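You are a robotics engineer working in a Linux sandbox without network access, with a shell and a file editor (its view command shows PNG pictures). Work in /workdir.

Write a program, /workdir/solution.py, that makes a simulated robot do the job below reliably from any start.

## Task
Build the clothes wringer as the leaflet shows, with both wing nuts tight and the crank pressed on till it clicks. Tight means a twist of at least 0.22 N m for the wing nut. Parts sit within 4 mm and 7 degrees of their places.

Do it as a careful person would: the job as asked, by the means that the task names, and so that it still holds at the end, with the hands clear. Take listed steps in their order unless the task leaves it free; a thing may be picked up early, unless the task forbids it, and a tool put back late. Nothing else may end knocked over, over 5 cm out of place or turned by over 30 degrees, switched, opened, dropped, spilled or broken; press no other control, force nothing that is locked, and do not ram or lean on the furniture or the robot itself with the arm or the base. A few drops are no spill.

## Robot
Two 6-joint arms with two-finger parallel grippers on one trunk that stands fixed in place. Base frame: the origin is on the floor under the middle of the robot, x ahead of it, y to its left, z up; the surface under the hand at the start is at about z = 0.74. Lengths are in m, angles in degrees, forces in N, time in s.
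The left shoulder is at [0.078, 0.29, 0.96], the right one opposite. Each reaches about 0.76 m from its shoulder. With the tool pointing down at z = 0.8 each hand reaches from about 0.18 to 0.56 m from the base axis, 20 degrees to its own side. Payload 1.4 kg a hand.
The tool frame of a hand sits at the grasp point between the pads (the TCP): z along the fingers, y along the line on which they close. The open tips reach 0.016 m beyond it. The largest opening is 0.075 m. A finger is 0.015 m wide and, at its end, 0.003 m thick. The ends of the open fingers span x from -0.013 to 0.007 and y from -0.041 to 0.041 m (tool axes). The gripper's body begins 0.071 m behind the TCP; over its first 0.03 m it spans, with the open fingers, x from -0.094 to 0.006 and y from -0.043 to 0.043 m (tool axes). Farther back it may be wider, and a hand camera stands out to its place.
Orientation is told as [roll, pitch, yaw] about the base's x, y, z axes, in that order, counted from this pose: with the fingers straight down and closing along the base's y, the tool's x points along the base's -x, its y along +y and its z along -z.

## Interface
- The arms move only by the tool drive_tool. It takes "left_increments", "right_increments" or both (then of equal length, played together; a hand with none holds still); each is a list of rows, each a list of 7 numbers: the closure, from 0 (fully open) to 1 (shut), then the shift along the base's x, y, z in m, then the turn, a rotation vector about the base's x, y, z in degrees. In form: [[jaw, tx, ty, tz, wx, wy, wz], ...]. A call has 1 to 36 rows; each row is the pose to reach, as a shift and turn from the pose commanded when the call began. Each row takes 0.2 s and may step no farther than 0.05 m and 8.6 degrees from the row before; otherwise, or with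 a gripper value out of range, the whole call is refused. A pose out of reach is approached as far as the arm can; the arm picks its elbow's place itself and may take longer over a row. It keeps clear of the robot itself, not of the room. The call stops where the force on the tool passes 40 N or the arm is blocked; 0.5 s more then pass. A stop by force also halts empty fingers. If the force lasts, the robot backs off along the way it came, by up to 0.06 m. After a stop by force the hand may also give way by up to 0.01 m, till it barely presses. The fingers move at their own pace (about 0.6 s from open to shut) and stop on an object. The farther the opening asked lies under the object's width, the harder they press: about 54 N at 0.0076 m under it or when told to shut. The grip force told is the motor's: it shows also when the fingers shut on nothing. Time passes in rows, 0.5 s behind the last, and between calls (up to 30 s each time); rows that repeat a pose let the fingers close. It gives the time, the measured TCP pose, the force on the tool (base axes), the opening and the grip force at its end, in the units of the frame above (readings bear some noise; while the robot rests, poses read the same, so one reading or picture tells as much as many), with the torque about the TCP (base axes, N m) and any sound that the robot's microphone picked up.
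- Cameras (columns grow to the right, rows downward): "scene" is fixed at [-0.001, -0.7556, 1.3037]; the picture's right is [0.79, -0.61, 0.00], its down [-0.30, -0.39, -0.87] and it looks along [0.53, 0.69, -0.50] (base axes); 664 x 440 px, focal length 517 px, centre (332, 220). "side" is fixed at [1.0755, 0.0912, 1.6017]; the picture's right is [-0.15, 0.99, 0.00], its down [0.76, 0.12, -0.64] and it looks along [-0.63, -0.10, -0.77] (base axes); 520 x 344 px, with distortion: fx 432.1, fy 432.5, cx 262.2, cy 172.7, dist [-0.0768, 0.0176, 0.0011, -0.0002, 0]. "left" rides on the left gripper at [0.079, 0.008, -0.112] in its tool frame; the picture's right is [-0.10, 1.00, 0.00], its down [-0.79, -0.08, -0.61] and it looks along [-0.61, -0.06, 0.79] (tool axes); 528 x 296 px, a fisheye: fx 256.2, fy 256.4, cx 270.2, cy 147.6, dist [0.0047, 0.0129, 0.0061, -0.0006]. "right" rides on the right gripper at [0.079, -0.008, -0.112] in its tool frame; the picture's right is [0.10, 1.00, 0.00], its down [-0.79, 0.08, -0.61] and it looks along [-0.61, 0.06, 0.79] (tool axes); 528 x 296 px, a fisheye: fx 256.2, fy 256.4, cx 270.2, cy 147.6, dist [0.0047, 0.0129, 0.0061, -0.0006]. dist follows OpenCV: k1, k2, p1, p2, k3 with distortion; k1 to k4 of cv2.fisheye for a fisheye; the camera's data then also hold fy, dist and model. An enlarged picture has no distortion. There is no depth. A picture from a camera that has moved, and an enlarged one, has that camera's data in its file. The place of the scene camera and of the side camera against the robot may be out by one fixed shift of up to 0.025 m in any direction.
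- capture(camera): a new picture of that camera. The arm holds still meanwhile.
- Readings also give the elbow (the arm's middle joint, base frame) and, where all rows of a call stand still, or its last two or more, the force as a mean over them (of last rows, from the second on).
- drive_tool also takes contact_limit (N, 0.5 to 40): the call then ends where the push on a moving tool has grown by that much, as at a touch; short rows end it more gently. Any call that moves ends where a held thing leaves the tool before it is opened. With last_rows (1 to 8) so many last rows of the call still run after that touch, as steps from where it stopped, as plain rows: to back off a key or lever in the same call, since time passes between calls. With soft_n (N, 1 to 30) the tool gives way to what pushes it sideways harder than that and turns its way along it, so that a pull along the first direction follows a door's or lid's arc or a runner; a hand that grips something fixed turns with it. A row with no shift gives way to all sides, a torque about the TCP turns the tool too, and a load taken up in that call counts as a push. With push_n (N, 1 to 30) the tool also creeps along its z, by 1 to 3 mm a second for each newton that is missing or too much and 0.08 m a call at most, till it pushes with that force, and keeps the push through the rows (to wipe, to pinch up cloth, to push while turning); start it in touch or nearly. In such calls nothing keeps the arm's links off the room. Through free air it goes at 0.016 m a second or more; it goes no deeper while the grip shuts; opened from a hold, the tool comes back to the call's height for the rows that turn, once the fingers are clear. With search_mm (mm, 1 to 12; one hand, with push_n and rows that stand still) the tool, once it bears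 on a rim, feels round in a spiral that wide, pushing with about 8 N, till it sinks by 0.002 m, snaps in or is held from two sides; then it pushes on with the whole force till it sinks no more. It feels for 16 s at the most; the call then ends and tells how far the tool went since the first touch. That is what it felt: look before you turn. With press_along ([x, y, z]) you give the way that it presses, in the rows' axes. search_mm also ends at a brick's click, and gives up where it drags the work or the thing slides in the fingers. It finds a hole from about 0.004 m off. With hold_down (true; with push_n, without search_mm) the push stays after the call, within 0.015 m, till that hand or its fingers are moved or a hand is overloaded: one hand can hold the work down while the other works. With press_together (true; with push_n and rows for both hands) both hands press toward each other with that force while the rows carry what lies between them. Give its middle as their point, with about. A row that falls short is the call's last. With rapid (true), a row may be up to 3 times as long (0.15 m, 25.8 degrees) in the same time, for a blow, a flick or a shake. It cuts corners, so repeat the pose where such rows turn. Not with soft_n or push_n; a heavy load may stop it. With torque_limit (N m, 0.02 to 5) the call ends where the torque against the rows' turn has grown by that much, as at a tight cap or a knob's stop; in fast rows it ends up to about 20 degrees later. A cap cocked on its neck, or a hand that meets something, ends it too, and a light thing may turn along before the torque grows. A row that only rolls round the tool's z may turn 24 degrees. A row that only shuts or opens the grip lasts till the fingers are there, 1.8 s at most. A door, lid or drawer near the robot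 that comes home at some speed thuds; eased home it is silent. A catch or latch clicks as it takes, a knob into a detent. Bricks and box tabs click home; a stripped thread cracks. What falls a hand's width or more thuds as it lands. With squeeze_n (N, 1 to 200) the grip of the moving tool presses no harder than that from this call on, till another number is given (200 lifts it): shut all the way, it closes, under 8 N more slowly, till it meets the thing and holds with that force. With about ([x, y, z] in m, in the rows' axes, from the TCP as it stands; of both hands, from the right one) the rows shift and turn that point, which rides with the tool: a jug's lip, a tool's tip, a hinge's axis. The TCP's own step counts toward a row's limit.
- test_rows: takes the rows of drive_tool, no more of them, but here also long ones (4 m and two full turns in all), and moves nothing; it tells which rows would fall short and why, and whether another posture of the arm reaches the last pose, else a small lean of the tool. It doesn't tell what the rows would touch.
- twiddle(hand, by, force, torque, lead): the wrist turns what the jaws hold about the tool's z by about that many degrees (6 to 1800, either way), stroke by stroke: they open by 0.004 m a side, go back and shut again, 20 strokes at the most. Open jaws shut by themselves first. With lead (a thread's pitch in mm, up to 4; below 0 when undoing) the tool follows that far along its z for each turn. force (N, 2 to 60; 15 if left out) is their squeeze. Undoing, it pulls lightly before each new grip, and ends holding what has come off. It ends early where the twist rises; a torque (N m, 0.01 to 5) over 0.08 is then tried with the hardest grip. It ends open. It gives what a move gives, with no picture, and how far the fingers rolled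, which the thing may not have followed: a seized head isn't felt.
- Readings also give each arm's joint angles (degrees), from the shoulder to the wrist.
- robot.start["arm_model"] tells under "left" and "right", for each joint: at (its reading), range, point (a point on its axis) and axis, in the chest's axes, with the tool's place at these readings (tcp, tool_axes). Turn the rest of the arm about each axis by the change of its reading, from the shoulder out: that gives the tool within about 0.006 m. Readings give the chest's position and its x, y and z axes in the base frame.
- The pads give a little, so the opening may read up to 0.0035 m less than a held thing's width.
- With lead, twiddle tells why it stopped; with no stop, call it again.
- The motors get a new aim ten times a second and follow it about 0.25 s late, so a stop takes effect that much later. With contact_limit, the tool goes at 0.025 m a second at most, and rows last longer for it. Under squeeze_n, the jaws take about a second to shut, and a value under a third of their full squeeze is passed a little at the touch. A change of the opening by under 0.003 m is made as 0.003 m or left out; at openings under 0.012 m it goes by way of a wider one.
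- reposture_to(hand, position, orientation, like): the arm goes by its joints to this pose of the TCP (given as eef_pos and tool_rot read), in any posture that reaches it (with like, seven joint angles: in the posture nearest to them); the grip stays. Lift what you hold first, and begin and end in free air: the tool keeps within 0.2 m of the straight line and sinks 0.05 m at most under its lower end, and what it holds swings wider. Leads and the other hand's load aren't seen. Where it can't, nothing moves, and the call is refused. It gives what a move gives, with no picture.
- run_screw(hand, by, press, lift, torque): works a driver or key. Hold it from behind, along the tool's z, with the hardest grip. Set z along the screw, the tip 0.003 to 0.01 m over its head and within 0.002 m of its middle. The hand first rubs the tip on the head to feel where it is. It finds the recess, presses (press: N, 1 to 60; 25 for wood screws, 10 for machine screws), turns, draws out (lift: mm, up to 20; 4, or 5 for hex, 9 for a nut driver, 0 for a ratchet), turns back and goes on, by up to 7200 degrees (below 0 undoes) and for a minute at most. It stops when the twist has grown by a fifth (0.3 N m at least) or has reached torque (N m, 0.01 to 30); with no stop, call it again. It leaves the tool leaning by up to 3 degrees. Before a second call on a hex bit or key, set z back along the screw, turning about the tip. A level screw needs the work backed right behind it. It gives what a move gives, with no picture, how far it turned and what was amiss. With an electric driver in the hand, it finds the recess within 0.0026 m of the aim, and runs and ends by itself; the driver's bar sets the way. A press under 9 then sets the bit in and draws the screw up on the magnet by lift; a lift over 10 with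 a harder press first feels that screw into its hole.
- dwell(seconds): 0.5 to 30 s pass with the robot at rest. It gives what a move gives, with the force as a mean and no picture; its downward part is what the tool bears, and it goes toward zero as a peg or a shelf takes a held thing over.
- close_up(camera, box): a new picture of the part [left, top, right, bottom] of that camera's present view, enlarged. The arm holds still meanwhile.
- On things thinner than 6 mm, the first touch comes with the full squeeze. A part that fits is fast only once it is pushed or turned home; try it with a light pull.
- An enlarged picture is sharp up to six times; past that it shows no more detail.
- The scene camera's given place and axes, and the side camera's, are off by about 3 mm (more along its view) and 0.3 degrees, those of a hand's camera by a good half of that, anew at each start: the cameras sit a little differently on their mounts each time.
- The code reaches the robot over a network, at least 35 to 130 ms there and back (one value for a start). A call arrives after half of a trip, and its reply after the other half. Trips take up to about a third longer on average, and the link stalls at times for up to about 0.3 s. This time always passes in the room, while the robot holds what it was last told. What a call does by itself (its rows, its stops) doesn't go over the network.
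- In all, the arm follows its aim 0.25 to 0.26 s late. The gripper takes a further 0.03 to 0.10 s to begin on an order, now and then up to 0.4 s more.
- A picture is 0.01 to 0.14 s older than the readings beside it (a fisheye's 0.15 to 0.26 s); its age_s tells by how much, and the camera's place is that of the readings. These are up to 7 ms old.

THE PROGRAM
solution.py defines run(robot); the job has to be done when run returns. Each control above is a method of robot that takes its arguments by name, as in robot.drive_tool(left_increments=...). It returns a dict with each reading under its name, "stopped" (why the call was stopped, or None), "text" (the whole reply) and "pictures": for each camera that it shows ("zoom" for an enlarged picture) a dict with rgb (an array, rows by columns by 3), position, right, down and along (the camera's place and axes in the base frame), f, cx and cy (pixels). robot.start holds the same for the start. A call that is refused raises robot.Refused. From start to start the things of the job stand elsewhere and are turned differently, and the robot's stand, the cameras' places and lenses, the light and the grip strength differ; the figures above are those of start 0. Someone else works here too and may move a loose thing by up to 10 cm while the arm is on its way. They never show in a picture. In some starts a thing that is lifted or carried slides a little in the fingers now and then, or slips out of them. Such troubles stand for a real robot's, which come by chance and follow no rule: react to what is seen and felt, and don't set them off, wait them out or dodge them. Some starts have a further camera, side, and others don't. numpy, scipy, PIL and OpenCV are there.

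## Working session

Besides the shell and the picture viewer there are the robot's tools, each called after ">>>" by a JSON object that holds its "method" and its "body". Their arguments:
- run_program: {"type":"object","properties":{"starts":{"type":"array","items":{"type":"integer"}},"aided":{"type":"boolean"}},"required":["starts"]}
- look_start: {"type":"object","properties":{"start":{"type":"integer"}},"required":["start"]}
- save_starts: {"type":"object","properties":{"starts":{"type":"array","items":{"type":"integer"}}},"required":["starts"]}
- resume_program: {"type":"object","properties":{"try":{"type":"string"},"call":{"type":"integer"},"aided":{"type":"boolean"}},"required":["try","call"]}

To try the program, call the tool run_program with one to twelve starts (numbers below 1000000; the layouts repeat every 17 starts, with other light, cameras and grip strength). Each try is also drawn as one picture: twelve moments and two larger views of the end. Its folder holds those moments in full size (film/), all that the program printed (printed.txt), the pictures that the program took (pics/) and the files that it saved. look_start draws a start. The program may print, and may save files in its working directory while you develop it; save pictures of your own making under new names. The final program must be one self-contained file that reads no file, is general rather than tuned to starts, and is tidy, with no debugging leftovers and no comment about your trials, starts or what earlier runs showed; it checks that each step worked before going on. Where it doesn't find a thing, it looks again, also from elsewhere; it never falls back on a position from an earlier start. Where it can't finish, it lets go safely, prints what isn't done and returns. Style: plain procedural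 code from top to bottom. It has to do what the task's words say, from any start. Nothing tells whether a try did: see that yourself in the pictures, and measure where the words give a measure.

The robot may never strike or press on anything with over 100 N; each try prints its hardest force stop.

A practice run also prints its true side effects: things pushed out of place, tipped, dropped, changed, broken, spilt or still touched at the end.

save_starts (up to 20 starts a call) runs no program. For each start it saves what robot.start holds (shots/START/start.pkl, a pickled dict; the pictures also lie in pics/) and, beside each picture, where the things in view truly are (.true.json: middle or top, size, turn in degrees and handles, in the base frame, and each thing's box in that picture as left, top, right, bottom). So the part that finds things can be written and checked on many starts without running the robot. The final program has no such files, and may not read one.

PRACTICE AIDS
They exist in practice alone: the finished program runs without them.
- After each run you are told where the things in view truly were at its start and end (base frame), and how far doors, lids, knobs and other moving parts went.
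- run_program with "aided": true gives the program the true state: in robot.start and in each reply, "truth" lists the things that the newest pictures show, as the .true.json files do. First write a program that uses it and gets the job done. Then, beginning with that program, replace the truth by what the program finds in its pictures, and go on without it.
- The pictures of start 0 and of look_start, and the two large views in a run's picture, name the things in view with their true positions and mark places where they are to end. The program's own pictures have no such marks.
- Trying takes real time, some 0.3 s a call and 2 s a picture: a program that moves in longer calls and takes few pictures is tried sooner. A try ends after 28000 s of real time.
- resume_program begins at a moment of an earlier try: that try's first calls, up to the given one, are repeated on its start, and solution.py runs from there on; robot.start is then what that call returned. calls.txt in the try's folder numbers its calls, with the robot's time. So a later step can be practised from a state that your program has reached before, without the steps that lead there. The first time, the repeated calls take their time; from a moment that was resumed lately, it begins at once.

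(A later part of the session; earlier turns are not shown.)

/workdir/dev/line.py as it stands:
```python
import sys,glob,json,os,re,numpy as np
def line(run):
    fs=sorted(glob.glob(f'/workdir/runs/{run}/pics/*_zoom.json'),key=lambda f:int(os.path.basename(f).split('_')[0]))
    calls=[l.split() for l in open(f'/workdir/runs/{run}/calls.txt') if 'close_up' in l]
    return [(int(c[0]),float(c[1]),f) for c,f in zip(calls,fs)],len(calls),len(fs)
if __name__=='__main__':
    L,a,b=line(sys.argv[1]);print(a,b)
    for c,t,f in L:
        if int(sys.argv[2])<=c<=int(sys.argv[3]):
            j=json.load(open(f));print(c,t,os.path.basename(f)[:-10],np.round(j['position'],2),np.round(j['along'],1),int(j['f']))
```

```bash
cd /workdir; python3 dev/line.py 062_start143 1020 1260; cat dev/sheet.py; cat dev/hook.py dev/hook2.py; ls dev; ls ck
```

```text
500 500
1020 2084.6 1084 [0.37 0.13 0.99] [ 0.4 -0.7 -0.6] 366
1027 2095.0 1091 [0.37 0.13 0.98] [ 0.4 -0.7 -0.6] 366
1036 2113.4 1100 [0.35 0.11 1.13] [ 0.8 -0.3 -0.5] 411
1040 2123.6 1104 [ 0.49 -0.08  1.12] [ 0.3  0.3 -0.9] 429
1042 2126.0 1106 [ 0.49 -0.16  1.1 ] [ 0.4  0.5 -0.8] 423
1044 2137.5 1108 [ 0.46 -0.02  1.16] [ 0.1  0.2 -1. ] 425
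1046 2141.3 1110 [ 0.45 -0.18  1.11] [ 0.3  0.7 -0.7] 429
1048 2152.6 1112 [ 0.46 -0.29  1.15] [ 0.3  0.3 -0.9] 425
1050 2155.4 1114 [ 0.4  -0.39  1.1 ] [ 0.6  0.5 -0.6] 427
1054 2174.5 1118 [0.46 0.3  1.15] [ 0.3 -0.3 -0.9] 425
1056 2177.2 1120 [0.39 0.39 1.1 ] [ 0.6 -0.5 -0.6] 425
1059 2192.8 1124 [ 0.19 -0.03  1.16] [ 0.5 -0.  -0.8] 423
1061 2196.7 1126 [ 0.18 -0.18  1.1 ] [ 0.5  0.6 -0.6] 427
1064 2211.8 1129 [ 0.2  -0.2   1.16] [ 0.3 -0.4 -0.9] 429
1066 2215.9 1131 [ 0.1 -0.3  1.1] [ 0.8  0.1 -0.6] 423
1070 2232.8 1135 [0.21 0.35 1.15] [ 0.1 -0.4 -0.9] 427
1072 2236.3 1137 [0.12 0.39 1.1 ] [ 0.6 -0.5 -0.7] 423
1075 2251.6 1140 [ 0.42 -0.44  1.12] [ 0.6 -0.  -0.8] 427
1077 2253.5 1142 [ 0.37 -0.57  1.1 ] [ 0.7  0.2 -0.7] 423
1080 2269.1 1145 [0.41 0.44 1.12] [ 0.6  0.  -0.8] 429
1082 2271.0 1147 [0.36 0.56 1.1 ] [ 0.7 -0.2 -0.7] 425
1085 2286.1 1150 [ 0.21 -0.47  1.15] [ 0.5  0.  -0.9] 423
1087 2288.2 1152 [ 0.1  -0.57  1.1 ] [ 0.8  0.2 -0.6] 427
1090 2301.0 1155 [0.15 0.44 1.12] [ 0.6  0.3 -0.7] 423
1092 2303.1 1157 [0.09 0.56 1.1 ] [ 0.7 -0.1 -0.7] 429
1099 2322.9 1165 [0.35 0.11 1.12] [ 0.6 -0.6 -0.6] 407
1101 2329.9 1167 [0.6  0.2  1.14] [-0.  -0.8 -0.7] 505
1102 2330.4 1168 [0.6  0.2  1.14] [-0.  -0.8 -0.7] 1119
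1103 2331.2 1169 [0.6  0.2  1.14] [-0.  -0.8 -0.7] 1969
1105 2338.4 1171 [0.66 0.34 0.92] [-0.2 -1.   0. ] 507
1106 2338.9 1172 [0.66 0.34 0.92] [-0.2 -1.   0. ] 1018
1107 2339.8 1173 [0.66 0.34 0.92] [-0.2 -1.   0. ] 1969
1111 2354.6 1177 [ 0.5  -0.33  1.03] [ 0.4  0.9 -0.2] 502
1112 2355.1 1178 [ 0.5  -0.33  1.03] [ 0.4  0.9 -0.2] 1969
1113 2355.3 1179 [ 0.5  -0.33  1.03] [ 0.4  0.9 -0.2] 1071
1120 2375.2 1186 [0.35 0.1  1.12] [ 0.8 -0.3 -0.5] 405
1123 2382.5 1189 [0.48 0.06 1.12] [ 0.6  0.1 -0.8] 427
1125 2384.3 1191 [0.48 0.15 1.1 ] [ 0.6 -0.1 -0.8] 423
1129 2402.3 1195 [ 0.46 -0.02  1.15] [ 0.1  0.2 -1. ] 423
1131 2406.0 1197 [ 0.45 -0.18  1.1 ] [ 0.3  0.7 -0.7] 425
1136 2424.5 1202 [0.46 0.3  1.15] [ 0.3 -0.3 -0.9] 423
1138 2427.2 1204 [0.39 0.39 1.1 ] [ 0.6 -0.5 -0.7] 425
1142 2444.0 1209 [ 0.46 -0.29  1.15] [ 0.3  0.3 -0.9] 422
1144 2446.8 1211 [ 0.4  -0.39  1.1 ] [ 0.6  0.5 -0.6] 427
1146 2460.1 1213 [ 0.21 -0.08  1.15] [ 0.   0.4 -0.9] 427
1148 2464.5 1215 [ 0.18 -0.18  1.1 ] [ 0.5  0.6 -0.6] 425
1152 2482.8 1219 [0.21 0.35 1.15] [ 0.1 -0.4 -0.9] 425
1154 2486.4 1221 [0.12 0.39 1.1 ] [ 0.6 -0.5 -0.7] 423
1157 2501.9 1224 [ 0.2  -0.2   1.16] [ 0.3 -0.4 -0.9] 427
1159 2506.4 1226 [ 0.1  -0.29  1.1 ] [ 0.8  0.1 -0.6] 423
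1162 2520.4 1229 [0.41 0.44 1.12] [ 0.6  0.  -0.8] 427
1164 2522.3 1231 [0.35 0.56 1.1 ] [ 0.7 -0.2 -0.7] 427
1167 2537.4 1234 [ 0.42 -0.44  1.12] [ 0.6 -0.  -0.8] 427
1169 2539.5 1236 [ 0.37 -0.57  1.1 ] [ 0.7  0.2 -0.7] 425
1172 2553.2 1239 [0.15 0.44 1.12] [ 0.6  0.3 -0.7] 425
1174 2555.3 1241 [0.09 0.56 1.1 ] [ 0.8 -0.1 -0.6] 427
1177 2569.0 1245 [ 0.21 -0.47  1.15] [ 0.5  0.  -0.9] 425
1179 2571.3 1247 [ 0.1  -0.57  1.11] [ 0.8  0.2 -0.6] 429
1186 2589.9 1254 [0.35 0.1  1.12] [ 0.8 -0.3 -0.5] 405
1189 2598.9 1257 [0.47 0.29 0.92] [ 0.7 -0.7 -0. ] 507
1190 2599.4 1258 [0.47 0.29 0.92] [ 0.7 -0.7 -0. ] 1177
1191 2600.3 1259 [0.47 0.29 0.92] [ 0.7 -0.7 -0. ] 1892
1193 2606.8 1261 [0.42 0.19 1.03] [ 0.8 -0.6 -0.3] 502
1194 2607.3 1262 [0.42 0.19 1.03] [ 0.8 -0.6 -0.3] 1183
1195 2608.1 1263 [0.42 0.19 1.03] [ 0.8 -0.6 -0.3] 1827
1199 2622.4 1267 [ 0.67 -0.35  0.91] [-0.2  1.  -0. ] 413
1200 2622.8 1268 [ 0.67 -0.35  0.91] [-0.2  1.  -0. ] 1837
1201 2623.4 1269 [ 0.67 -0.35  0.91] [-0.2  1.  -0. ] 764
1206 2639.1 1274 [0.41 0.34 0.89] [ 0.9 -0.1 -0.4] 366
1208 2641.0 1276 [0.43 0.34 0.85] [ 0.9 -0.1 -0.4] 366
1210 2643.0 1278 [0.45 0.34 0.83] [ 0.9 -0.1 -0.4] 366
1213 2647.0 1281 [0.45 0.34 0.86] [ 0.9 -0.1 -0.4] 366
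1215 2653.6 1283 [0.3  0.2  0.93] [ 0.6 -0.7 -0.2] 366
1219 2662.4 1287 [ 0.31 -0.01  1.04] [-0.1  0.7 -0.7] 366
1221 2664.4 1289 [0.33 0.02 1.01] [-0.1  0.7 -0.7] 366
1223 2666.7 1291 [0.34 0.03 0.99] [-0.1  0.7 -0.7] 366
1230 2677.0 1298 [0.34 0.03 0.99] [-0.1  0.7 -0.7] 366
1232 2682.7 1300 [ 0.42 -0.06  0.89] [ 0.9  0.5 -0.1] 366
1233 2683.1 1301 [ 0.42 -0.06  0.89] [ 0.9  0.5 -0.1] 352
1235 2691.7 1303 [0.38 0.25 1.06] [ 0.6 -0.7 -0.3] 456
1236 2692.3 1304 [0.38 0.25 1.06] [ 0.6 -0.7 -0.3] 1177
1237 2692.9 1305 [0.38 0.25 1.06] [ 0.6 -0.7 -0.3] 1906
1239 2695.8 1307 [ 0.42 -0.06  0.88] [ 0.9  0.5 -0.1] 354
1240 2696.4 1308 [0.38 0.25 1.06] [ 0.6 -0.7 -0.3] 1185
1241 2697.0 1309 [0.38 0.25 1.06] [ 0.6 -0.7 -0.3] 1899
1243 2700.1 1311 [ 0.42 -0.06  0.86] [ 0.9  0.5 -0. ] 353
1244 2700.8 1312 [0.38 0.25 1.06] [ 0.6 -0.7 -0.3] 1191
1245 2701.4 1313 [0.38 0.25 1.06] [ 0.6 -0.7 -0.3] 1919
1249 2707.5 1318 [ 0.36 -0.04  0.86] [ 0.9  0.5 -0.1] 960
1250 2708.1 1319 [0.38 0.25 1.06] [ 0.6 -0.7 -0.3] 1181
1251 2708.8 1320 [0.38 0.25 1.06] [ 0.6 -0.7 -0.3] 1919
1256 2724.5 1325 [ 0.55 -0.29  1.01] [ 0.3  0.2 -0.9] 816
1259 2730.2 1328 [ 0.46 -0.32  0.89] [ 0.9  0.5 -0.1] 792
import sys,cv2,numpy as np,glob,os
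def sheet(files,out,n=3,scale=1.0):
    ims=[]
    for f in files:
        im=cv2.imread(f)
        if scale!=1: im=cv2.resize(im,None,fx=scale,fy=scale,interpolation=cv2.INTER_AREA if scale<1 else cv2.INTER_CUBIC)
        cv2.putText(im,os.path.basename(f)[:-4],(3,12),0,.42,(0,255,255),1);ims.append(im)
    H=max(i.shape[0] for i in ims);W=max(i.shape[1] for i in ims)
    ims=[cv2.copyMakeBorder(i,0,H-i.shape[0],0,W-i.shape[1],0) for i in ims]
    while len(ims)%n: ims.append(np.zeros_like(ims[0]))
    cv2.imwrite(out,np.vstack([np.hstack(ims[i:i+n]) for i in range(0,len(ims),n)]))
if __name__=='__main__':
    d=sys.argv[1]
    if d=='last': d=sorted(glob.glob('/workdir/runs/*'))[-1]
    elif d.isdigit(): d=glob.glob('/workdir/runs/%03d_*'%int(d))[0]
    n=int(sys.argv[2]);sc=float(sys.argv[3]);fs=[]
    for a in sys.argv[4:]:
        if '-' in a:
            lo,hi=map(int,a.split('-'))
            for i in range(lo,hi+1): fs+=sorted(glob.glob(f'{d}/pics/{i:03d}_*.png'))
        elif a.isdigit(): fs+=sorted(glob.glob(f'{d}/pics/{int(a):03d}_*.png'))
        else: fs+=sorted(glob.glob(f'{d}/{a}'))
    sheet(fs,'/workdir/v/s.png',n,sc)


# ================= DEV HOOK (not part of the final program)
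import sys, os, pickle, time, io, json, traceback
np.set_printoptions(suppress=True, precision=2, linewidth=200)
DEV = SimpleNamespace(calls=0, t=0.0, n=0, pending=None, truth={}, t0=time.time(), quiet=False)
_NAMED = {id(m): k for k, m in {**MODELS, 'FRAME': FRAME, 'HAND': HAND, 'CAMERA': CAMERA, 'STAND': STAND, 'WRIST': WRIST, 'FOREARM': FOREARM, 'LEAFLET': LEAFLET, 'F1': FINGERS[1], 'F-1': FINGERS[-1]}.items()}
_BYNAME = {**MODELS, 'FRAME': FRAME, 'HAND': HAND, 'CAMERA': CAMERA, 'STAND': STAND, 'WRIST': WRIST, 'FOREARM': FOREARM, 'LEAFLET': LEAFLET, 'F1': FINGERS[1], 'F-1': FINGERS[-1]}
class _P(pickle.Pickler):
    def persistent_id(self, o):
        if o is vars(cell).get('mishaps'): return 'none'
        if isinstance(o, Proxy): return 'robot'
        if isinstance(o, np.ndarray) and o.ndim == 3 and o.dtype == np.float32: return 'none'
        if isinstance(o, np.ndarray) and o.shape == (296, 528, 3): return 'lens'
        return _NAMED.get(id(o))
class _U(pickle.Unpickler):
    def persistent_load(self, k): return np.zeros((296, 528, 3), np.uint8) if k == 'lens' else _BYNAME.get(k)
def dump(o, f):
    with open(f, 'wb') as h: _P(h).dump(o)
def undump(f): return _U(open(f, 'rb')).load()
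def restore(f):
    d = undump(f); vars(cell).clear(); vars(cell).update(d['cell']); vars(cell).pop('mishaps', None)
    for a in cell.arms: vars(a).setdefault('tried', []); vars(a).setdefault('thrusts', []); vars(a).setdefault('sent', a.command)
    for t in cell.things: vars(t).setdefault('borne', 0.0); vars(t).setdefault('home', t.pose); vars(t).setdefault('spins', np.zeros(12)); vars(t).setdefault('as_taken', t.pose)
    vars(cell).setdefault('sounds', ''); vars(cell).setdefault('mishaps', (RuntimeError, ValueError, IndexError))
    vars(cell).setdefault('lost', {k: [] for k in MODELS})
    for v in d.get('views', []):
        v.tones = cv2.GaussianBlur(np.log(v.rgb.astype(np.float32) + 25), (0, 0), 0.7); v.responses = {}
    return d
def fresh_seats():
    old = cell.seats; cell.seats = leaflet_seats()
    for a, b in zip(old, cell.seats): vars(b).update({k: v for k, v in vars(a).items() if k in ('part', 'done', 'goal', 'height', 'aside')})
def log(*a): print(f'[{DEV.calls} {DEV.t:.0f}s]', *a)
def mm(v): return np.round(np.asarray(v) * 1e3, 1)
def rel(a, b):
    s, w = difference(a, b); return f'{mm(s)} {np.round(w, 1)}'
TIME_CAP = 3000
class TimeUp(Exception): pass
class Proxy:
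    def __init__(s, r): s.r = r; s.start = r.start; s.Refused = r.Refused
    def __getattr__(s, name):
        def f(**k):
            r = getattr(s.r, name)(**k); DEV.calls += 1; DEV.t = r.get('time_s', DEV.t); DEV.reply = r
            if DEV.t > TIME_CAP: raise TimeUp()
            if r.get('truth'): DEV.truth = r['truth']
            if r.get('stopped'): log('STOPPED', r['stopped'])
            for line in r.get('text', '').split('\n'):
                if any(w in line.lower() for w in ('sound', 'heard', 'click', 'thud', 'crack', 'out of reach')): log('SOUND', line[:200])
            return r
        return f
def draw(view, bodies, text=''):
    im = view.rgb[:, :, ::-1].copy()
    for k, (m, p) in enumerate(bodies):
        i = visible_edges(view, m, p, [b for j, b in enumerate(bodies) if j != k], most=700)
        for u, v in project(view, apply(p, m.points[i])): cv2.circle(im, (int(u * 16), int(v * 16)), 10, ((0, 255, 255), (255, 0, 255), (255, 255, 0), (0, 255, 0))[k % 4], -1, cv2.LINE_AA, 4)
    cv2.putText(im, text, (3, im.shape[0] - 6), 0, .5, (0, 0, 255), 1)
    return im
def flush_view():
    if DEV.pending is not None:
        n, view = DEV.pending; DEV.pending = None
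        cv2.imwrite(f'ov/{n:04d}.jpg', draw(view, bodies_of(cell.things), f'{n} {view.arm.name}'), [1, 88])
def _wrap(name, before=None, after=None):
    if name not in globals(): return
    f = globals()[name]
    def g(*a, **k):
        if before: before(*a, **k)
        r = f(*a, **k)
        if after: after(r, *a, **k)
        return r
    globals()[name] = g
def _snapped(view, *a, **k):
    DEV.pending = (DEV.calls, view); dump(dict(cell=vars(cell), views=[view]), f'st/{DEV.calls:04d}.pkl')
def _fitted(fit, view, thing, *a, **k):
    if not DEV.quiet: log(' fit', view.arm.name[0], thing.kind, f'{fit.score:.2f} n{fit.count:.0f} x{fit.twist @ fit.weight @ fit.twist:.0f} e{fit.evidence:.0f}' + ('' if fit.doubt is cell.doubt else ' BOLD'), mm(fit.twist[:3]), np.round(np.degrees(fit.twist[3:]), 1))
def checkpoint(tag):
    flush_view(); dump(dict(cell=vars(cell), calls=DEV.calls), f'st/ck{DEV.calls:04d}.pkl'); log('== CK', tag, f'wall {time.time() - DEV.t0:.0f} cpu {time.process_time():.0f}')
def hooks():
    _wrap('snap', lambda *a, **k: flush_view(), _snapped)
    _wrap('drive', lambda *a, **k: flush_view())
    _wrap('fit_in', None, _fitted)
    _wrap('settle', None, lambda r, arm, target, *a, **k: log(' settle', arm.name[0], rel(true_pose(arm), target)))
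    if 'more_hooks' in globals(): more_hooks()
_run = globals().get('run')
def run(robot):
    sys.stdout = open('out.txt', 'w', buffering=1); os.makedirs('ov', exist_ok=True); os.makedirs('st', exist_ok=True)
    hooks(); robot = Proxy(robot)
    try:
        if RESUME:
            d = restore(RESUME); cell.robot = robot; cell.mishaps += (robot.Refused,); fresh_seats(); DEV.calls = d.get('calls') or int(RESUME[-8:-4])
        globals().get('experiment', _run)(robot)
    except Exception:
        traceback.print_exc(file=sys.stdout)
    flush_view(); log('END', f'wall {time.time() - DEV.t0:.0f} cpu {time.process_time():.0f}')
def say(T):
    z=T[:3,2];return f'tilt{np.degrees(np.arccos(-z[2])):.0f} yaw{np.degrees(np.arctan2(z[1],z[0])):.0f}'
def inF(T): return mm(apply(inverse(cell.frame.pose),T if T.shape==(3,) else T[:3,3]))
def tilt_of(thing,seat):
    return np.round(min((difference(inverse(cell.frame.pose)@place_of(thing),seat.place@y)[1] for y in symmetries(thing.kind)),key=np.linalg.norm),1)
def vs_truth(thing):
    T=DEV.truth if isinstance(DEV.truth,list) else DEV.truth.get('things',[])
    C=[np.array(t['centre']) for t in T if t['name'].split()[-1]==thing.kind.split()[-1]];F=[np.array(t['centre']) for t in T if 'frame' in t['name']]
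    if F: DEV.F=F[0]
    if not C or not hasattr(DEV,'F'): return ''
    m=middle_of(thing)-middle_of(cell.frame)+DEV.F;return 'err'+str(mm(min((m-c for c in C),key=np.linalg.norm)))
def more_hooks():
    _wrap('take',lambda arm,thing,grip:log('TAKE',arm.name[0],thing.kind,inF(middle_of(thing)),f'w{grip.widths[0]*1e3:.0f}',say(place_of(thing)@grip.poses[0]),mm(apply(grip.poses[0],PAD_SPOT))),
          lambda r,arm,thing,grip:log(' took',f'{arm.width*1e3:.1f}',vs_truth(thing),rel(inverse(thing.pose),grip.poses[0])) if r else log(' REPLAN'))
    _wrap('set_down',lambda arm,thing,place:log('SETDOWN',inF(place),say(place@inverse(thing.pose))))
    _wrap('pass_on',lambda arm,thing,place,grip:log('PASS',mm(place[:3,3]),difference(place,np.eye(4))[1],say(place@inverse(thing.pose))))
    _wrap('insert',lambda arm,thing,seat:log('INSERT',arm.name[0],thing.kind,mm(seat.place[:3,3]),f'h{seat.height*1e3:.0f}',say(cell.frame.pose@seat.goal@inverse(thing.pose))),
          lambda r,arm,thing,seat,*a:log(' ended at',mm(thing.pose[:3,3]),difference(thing.pose,np.eye(4))[1]))
    _wrap('measure',None,lambda r,cams,thing,seat,level,*a:cams and log(' M',''.join(c.name[0] for c in cams),'' if thing.kind in r else 'UNSEEN','' if 'frame' in r else 'NOFRAME',f'L{level*1e3:.0f}',inF(place_of(thing)),tilt_of(thing,seat),'v',np.round([vagueness(seat,doubt_against_frame(thing,p)) for p in site_points(seat,level)],1),vs_truth(thing),'F',np.round(thing.holder.force) if thing.holder in cell.arms else ''))
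    _wrap('survey',None,lambda r:(log('survey lacks',[k for k in SMALL_PARTS+LARGE_PARTS+('parts board',) if lacking(k)]),checkpoint('survey')))
    _wrap('fill',None,lambda r,seat:checkpoint(seat.kind))
    _wrap('swing',None,lambda r,arm,nut,h,**k:arm.opening==0 and log('  swing',round(h),round(heading_of(arm),1),mm(arm.width),arm.force,arm.torque))
    _wrap('stroke',lambda arm,nut,end:log(' STROKE',mm(nut.pose[:3,3]),round(yaw_of(place_of(nut))),rel(true_pose(arm),swing_pose(nut,heading_of(arm))),round(heading_of(arm))))
    _wrap('sits',None,lambda r,seat,cams:log(' sits',r,mm(offsets(seat.part,seat,0)).tolist()))
    _wrap('push',None,lambda r,arm,p,f:log('  push',arm.name[0],np.round(np.linalg.norm(f)),inF(apply(true_pose(arm),FINGERTIPS)),arm.force))
    _wrap('touch',None,lambda r,arm,*a:log('TOUCH',arm.name[0],say(true_pose(arm)),inF(apply(true_pose(arm),FINGERTIPS))))
    _wrap('search',lambda k:lacking(k) and log('SEARCH',k))
    _wrap('rub',lambda arm,thing,seat,r:log(' RUB',mm(r)))
    _wrap('post_camera',None,lambda r,arm,*a:log(' post',arm.name[0],r,inF(eye_of(arm))))
    for name in ('recover','put_away','find_shaft','let_go_'): _wrap(name,lambda *a,name=name:log(name.upper()))
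    _wrap('drive',None,_driven)
    _wrap('route',None,lambda r,arm,goal,worst=0:r is None and worst>1000 and dump(dict(cell=vars(cell),goal=goal,arm=arm),('st' if os.path.isdir('st') else '/tmp')+f'/noway{DEV.calls:04d}.pkl'))
    _wrap('start_thread',None,lambda r,arm,*a:log(' caught',r,arm.force,arm.torque))
def _driven(r,arm,commands,*a,**k):
    if os.path.isdir('st') and not r:
        caller=[f.name for f in traceback.extract_stack(limit=7) if f.name in('settle','follow')]
        if caller and len(commands)>2:
            with open('sag.txt','a') as h: print(caller[-1],arm.side,sum(t.borne for t in held_by(arm)),*np.round(np.r_[arm.joints,joints_for(arm,arm.command),arm.play,arm.sag],3),file=h)
arm_err.py
arm_fit.py
armerr.pkl
build.py
cal_big.py
cal_board.py
cal_frame.py
cal_frame2.py
cal_pan.py
cal_small.py
cal_spring.py
cal_spring2.py
carry.py
dims.py
dims2.py
dry.sh
e1.py
e2.py
e3.py
e4.py
e5.py
ex.py
fake.py
fake2.py
fing.py
fing2.py
fk.py
frameP.pkl
hook.py
hook2.py
ins.py
kin.py
kin_.py
lg.sh
line.py
ov.py
play.py
prune.py
se.py
sheet.py
sl.py
src_046
src_048
src_049
src_051
src_053
src_056
src_057
src_058
src_062
src_pre047
ss.py
st.py
stat.py
sub.py
sv.py
t1.py
t10.py
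t11.py
t12.py
t13.py
t14.py
t15.py
t16.py
t17.py
t18.py
t19.py
t2.py
t20.py
t21.py
t22.py
t23.py
t24.py
t25.py
t3.py
t4.py
t5.py
t6.py
t7.py
t8.py
t9.py
tools.py
tri.py
u1.py
u10.py
u11.py
u2.py
u3.py
u4.py
u5.py
u6.py
u7.py
u8.py
u9.py
x1.py
x10.py
x11.py
x12.py
x2.py
x3.py
x4.py
x5.py
x6.py
x7.py
x8.py
x9.py
0.pkl
15.pkl
2.pkl
6.pkl
7.pkl
8.pkl
9.pkl
```

```bash
cd /workdir; python3 dev/sheet.py runs/062_start143 3 0.9 1100 1104 1106 1186 1189 1191 1267 1268 1269
```

```text
(no output)
```

View /workdir/v/s.png

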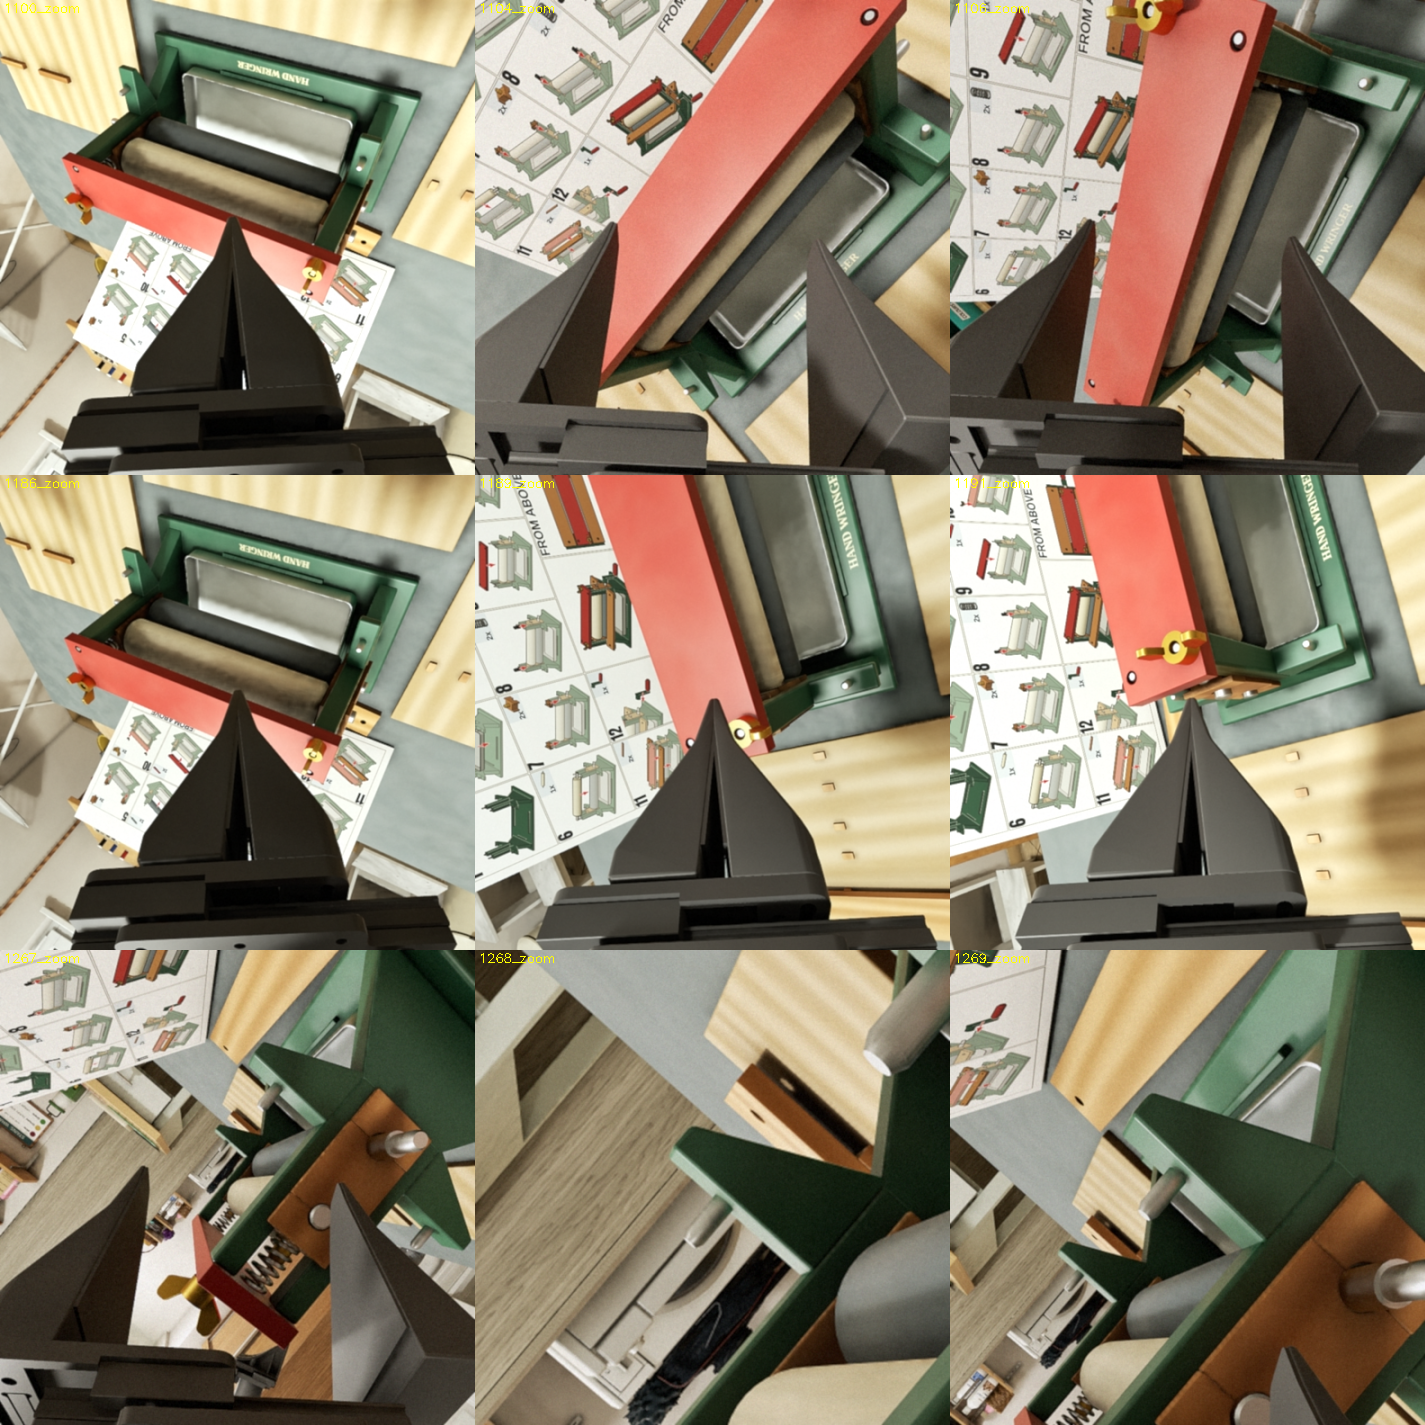

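```bash
cd /workdir; cat src/80_seats.py; grep -n "def lose" -A14 src/*.py; grep -n "def check_hold" -A28 src/*.py
```

```text
# ---------------------------------------------------------------- where the parts belong, in the frame's axes

def make_seat(kind, point, mouth, heights, cost=0.0, way=-Z, sites=((0, 0, 0),), aim=(1.2, 0.5)):
    """A part's place, given in mm. Coming along the way, the part meets its guides at the mouth's distance from there.

    It may be let go at the heights, each mm of which has a cost; a release is (lean, cost, height). The sites are the points of the part that
    have to be brought within the aim, across and along the rollers.
    """
    releases = [(np.eye(4), cost * height, height * MM) for height in heights]
    place = pose(np.array(point) * MM)
    return SimpleNamespace(kind=kind, place=place, goal=place.copy(), mouth=mouth * MM, way=way, releases=releases, aside=np.zeros(3),
                           sites=np.array(sites) * MM, aim=np.array(aim) * MM, part=None, done=False, troubles=0, eyes=[])


def pan_seat():
    seat = make_seat('drip pan', (0, 0, 12.5), 5, (1,), sites=((-50, 95, 0), (-50, -95, 0), (50, 0, 0)), aim=(1.8, 1.8))
    seat.releases += [(about(pose(-0.05 * X), turn(Y, -lean)), lean / 10, MM) for lean in (10, 20, 30)]
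    return seat


def board_seat(x):
    seat = make_seat('feed board', (x, 0, 97), 14.5, (1, 4, 7, 9), 0.2, sites=((0, 126, 0), (0, -126, 0)), aim=(1, 1))
    seat.releases += [(turn(Y, side * lean), cost, height * MM) for side in (1, -1)
                      for lean, height, cost in ((6, 4, 2.5), (6, 7, 3.5), (6, 9, 5), (12, 7, 7.5), (12, 9, 10))]
    return seat


def leaflet_seats():
    """The seats in the order of the leaflet's steps."""
    ends = (126, -126)
    holes = [(0, y, 0) for y in ends]
    return [
        pan_seat(),
        *(make_seat('bottom bearing', (0, y, 70), 115, range(17, 100, 10), 0.05) for y in ends),
        make_seat('grey roller', (0, 0, 89.2), 108, (1,), sites=holes, aim=(3, 1.5)),
        *(make_seat('tall bearing', (0, y, 90), 95, range(1, 72, 10), 0.05) for y in ends),
        make_seat('cream roller', (0, 0, 134.2), 63, (1,), sites=holes, aim=(3, 1.5)),
        *(make_seat('pinned bearing', (0, y, 135), 50, (12, 18, 24, 30, 36), 0.05) for y in ends),
        *(make_seat('spring', (0, y, 153), 14, (2, 5, 8, 10), 0.2, aim=(1, 1)) for y in ends),
        make_seat('bridge', (0, 0, 185), 21, (1, 5, 9), 0.2, sites=((-20.7, 126, 0), (20.7, -126, 0)), aim=(0.7, 0.7)),
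        *(make_seat('wing nut', (-20.7 * np.sign(y), y, 198), 8, (3.5,), aim=(0.7, 0.7)) for y in ends),
        board_seat(56.5),
        board_seat(-56.5),
        make_seat('crank', (0, -168, 89.2), 23, (6,), way=Y, sites=((0, 18, 0),), aim=(0.8, 0.8)),
    ]
src/85_handling.py:13:def lose(thing, why):
src/85_handling.py-14-    """Gives up on a part's pose, to look for the part anew, unless a hand still has it."""
src/85_handling.py-15-    if not in_fingers(thing):
src/85_handling.py-16-        forget(thing)
src/85_handling.py-17-    raise RuntimeError(f'the {thing.kind} {why}')
src/85_handling.py-18-
src/85_handling.py-19-
src/85_handling.py-20-def likeness(view, thing, model, place):
src/85_handling.py-21-    screens = bodies_of(other for other in cell.things if other is not thing)
src/85_handling.py-22-    fit = register(view, (model, place), middle_of(thing), spread_of(4 * MM, 3), screens, 2)
src/85_handling.py-23-    return fit.count * (fit.score - 0.2)
src/85_handling.py-24-
src/85_handling.py-25-
src/85_handling.py-26-def find_spin(view, thing):
src/85_handling.py-27-    """Gives a spring the coil whose spin about its axis fits its close views best."""
src/85_handling.py:156:def check_hold(arm, thing):
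src/85_handling.py-157-    """Makes sure that the part is in the hand, and measures how it sits there. One that can't be made out is laid down."""
src/85_handling.py-158-    if not in_fingers(thing):
src/85_handling.py-159-        lose(thing, 'has slipped out of the fingers')
src/85_handling.py-160-    cell.subject = thing
src/85_handling.py-161-    for thing.pose, scale in ((thing.pose, 1), (thing.pose, 4), (thing.as_taken, 2)):
src/85_handling.py-162-        set_doubt(SUBJECT_ERRORS, scale ** 2 * spread_of((1.5 * MM, 0.5 * MM, 1.5 * MM), (1, 4, 1), thing.pose[:3, :3].T))
src/85_handling.py-163-        if hidden_from(arm, thing) or look_at_grip(arm, thing):
src/85_handling.py-164-            return
src/85_handling.py-165-    put_away(arm, thing)
src/85_handling.py-166-    lose(thing, 'is not seen in the hand')
src/85_handling.py-167-
src/85_handling.py-168-
src/85_handling.py-169-def guiding_seat(thing):
src/85_handling.py-170-    """The seat in whose guides a part is, if there is one."""
src/85_handling.py-171-    for seat in cell.seats:
src/85_handling.py-172-        if seat.kind == thing.kind:
src/85_handling.py-173-            offset = offsets(thing, seat, 0).mean(0)
src/85_handling.py-174-            if np.linalg.norm(across(seat, offset)) < 0.02 and abs(offset @ seat.way) < seat.mouth:
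src/85_handling.py-175-                return seat
src/85_handling.py-176-    return None
src/85_handling.py-177-
src/85_handling.py-178-
src/85_handling.py-179-def pull_free(arm, thing):
src/85_handling.py-180-    """Draws a held part some way out of the guides in which it is. If it is stuck there, the hand lets go of it."""
src/85_handling.py-181-    seat, start = guiding_seat(thing), true_pose(arm)
src/85_handling.py-182-    if seat is not None:
src/85_handling.py-183-        work(arm, [shifted(start, -0.025 * cell.frame.pose[:3, :3] @ seat.way)] * 2, 0.006)
src/85_handling.py-184-        relax(arm)
```

```bash
cd /workdir; grep -l "is missing" runs/*/printed.txt runs/*/out.txt 2>/dev/null | while read f; do echo "== $f"; grep -h -E "is missing|not in its seat|Not done|built|Giving" $f | head -12; done
```

```text
== runs/058_start121/printed.txt
wing nut: the wing nut is not in its seat
wing nut: a wing nut is missing
wing nut: the wing nut is not in its seat
wing nut: a wing nut is missing
wing nut: the wing nut is not in its seat
wing nut: a wing nut is missing
wing nut: the wing nut is not in its seat
wing nut: a wing nut is missing
wing nut: the wing nut is not in its seat
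wing nut: a wing nut is missing
Giving up: the wing nut could not be fitted
Not done: wing nut, feed board, feed board, crank
== runs/058_start130/printed.txt
feed board: a feed board is missing
feed board: the feed board is not in its seat
feed board: a feed board is missing
Giving up: the feed board could not be fitted
Not done: feed board, feed board, crank
== runs/062_start143/printed.txt
feed board: a feed board is missing
feed board: the feed board is not in its seat
feed board: a feed board is missing
The wringer is built.
== runs/052_start85/out.txt
bridge: a bridge is missing
Giving up: the bridge could not be fitted
Not done: bridge, wing nut, wing nut, feed board, feed board, crank
== runs/052_start92/out.txt
crank: a crank is missing
crank: the crank is not in its seat
crank: a crank is missing
Giving up: the crank could not be fitted
Not done: crank
== runs/053_start97/out.txt
wing nut: a wing nut is missing
wing nut: the wing nut is not in its seat
wing nut: a wing nut is missing
Giving up: the wing nut could not be fitted
Not done: wing nut, feed board, feed board, crank
== runs/056_start108/out.txt
spring: a spring is missing
spring: the spring is not in its seat
== runs/056_start110/out.txt
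feed board: a feed board is missing
feed board: the feed board is not in its seat
feed board: a feed board is missing
feed board: the feed board is not in its seat
Giving up: the feed board could not be fitted
Not done: feed board, feed board, crank
== runs/057_start128/out.txt
spring: a spring is missing
spring: the spring is not in its seat
```

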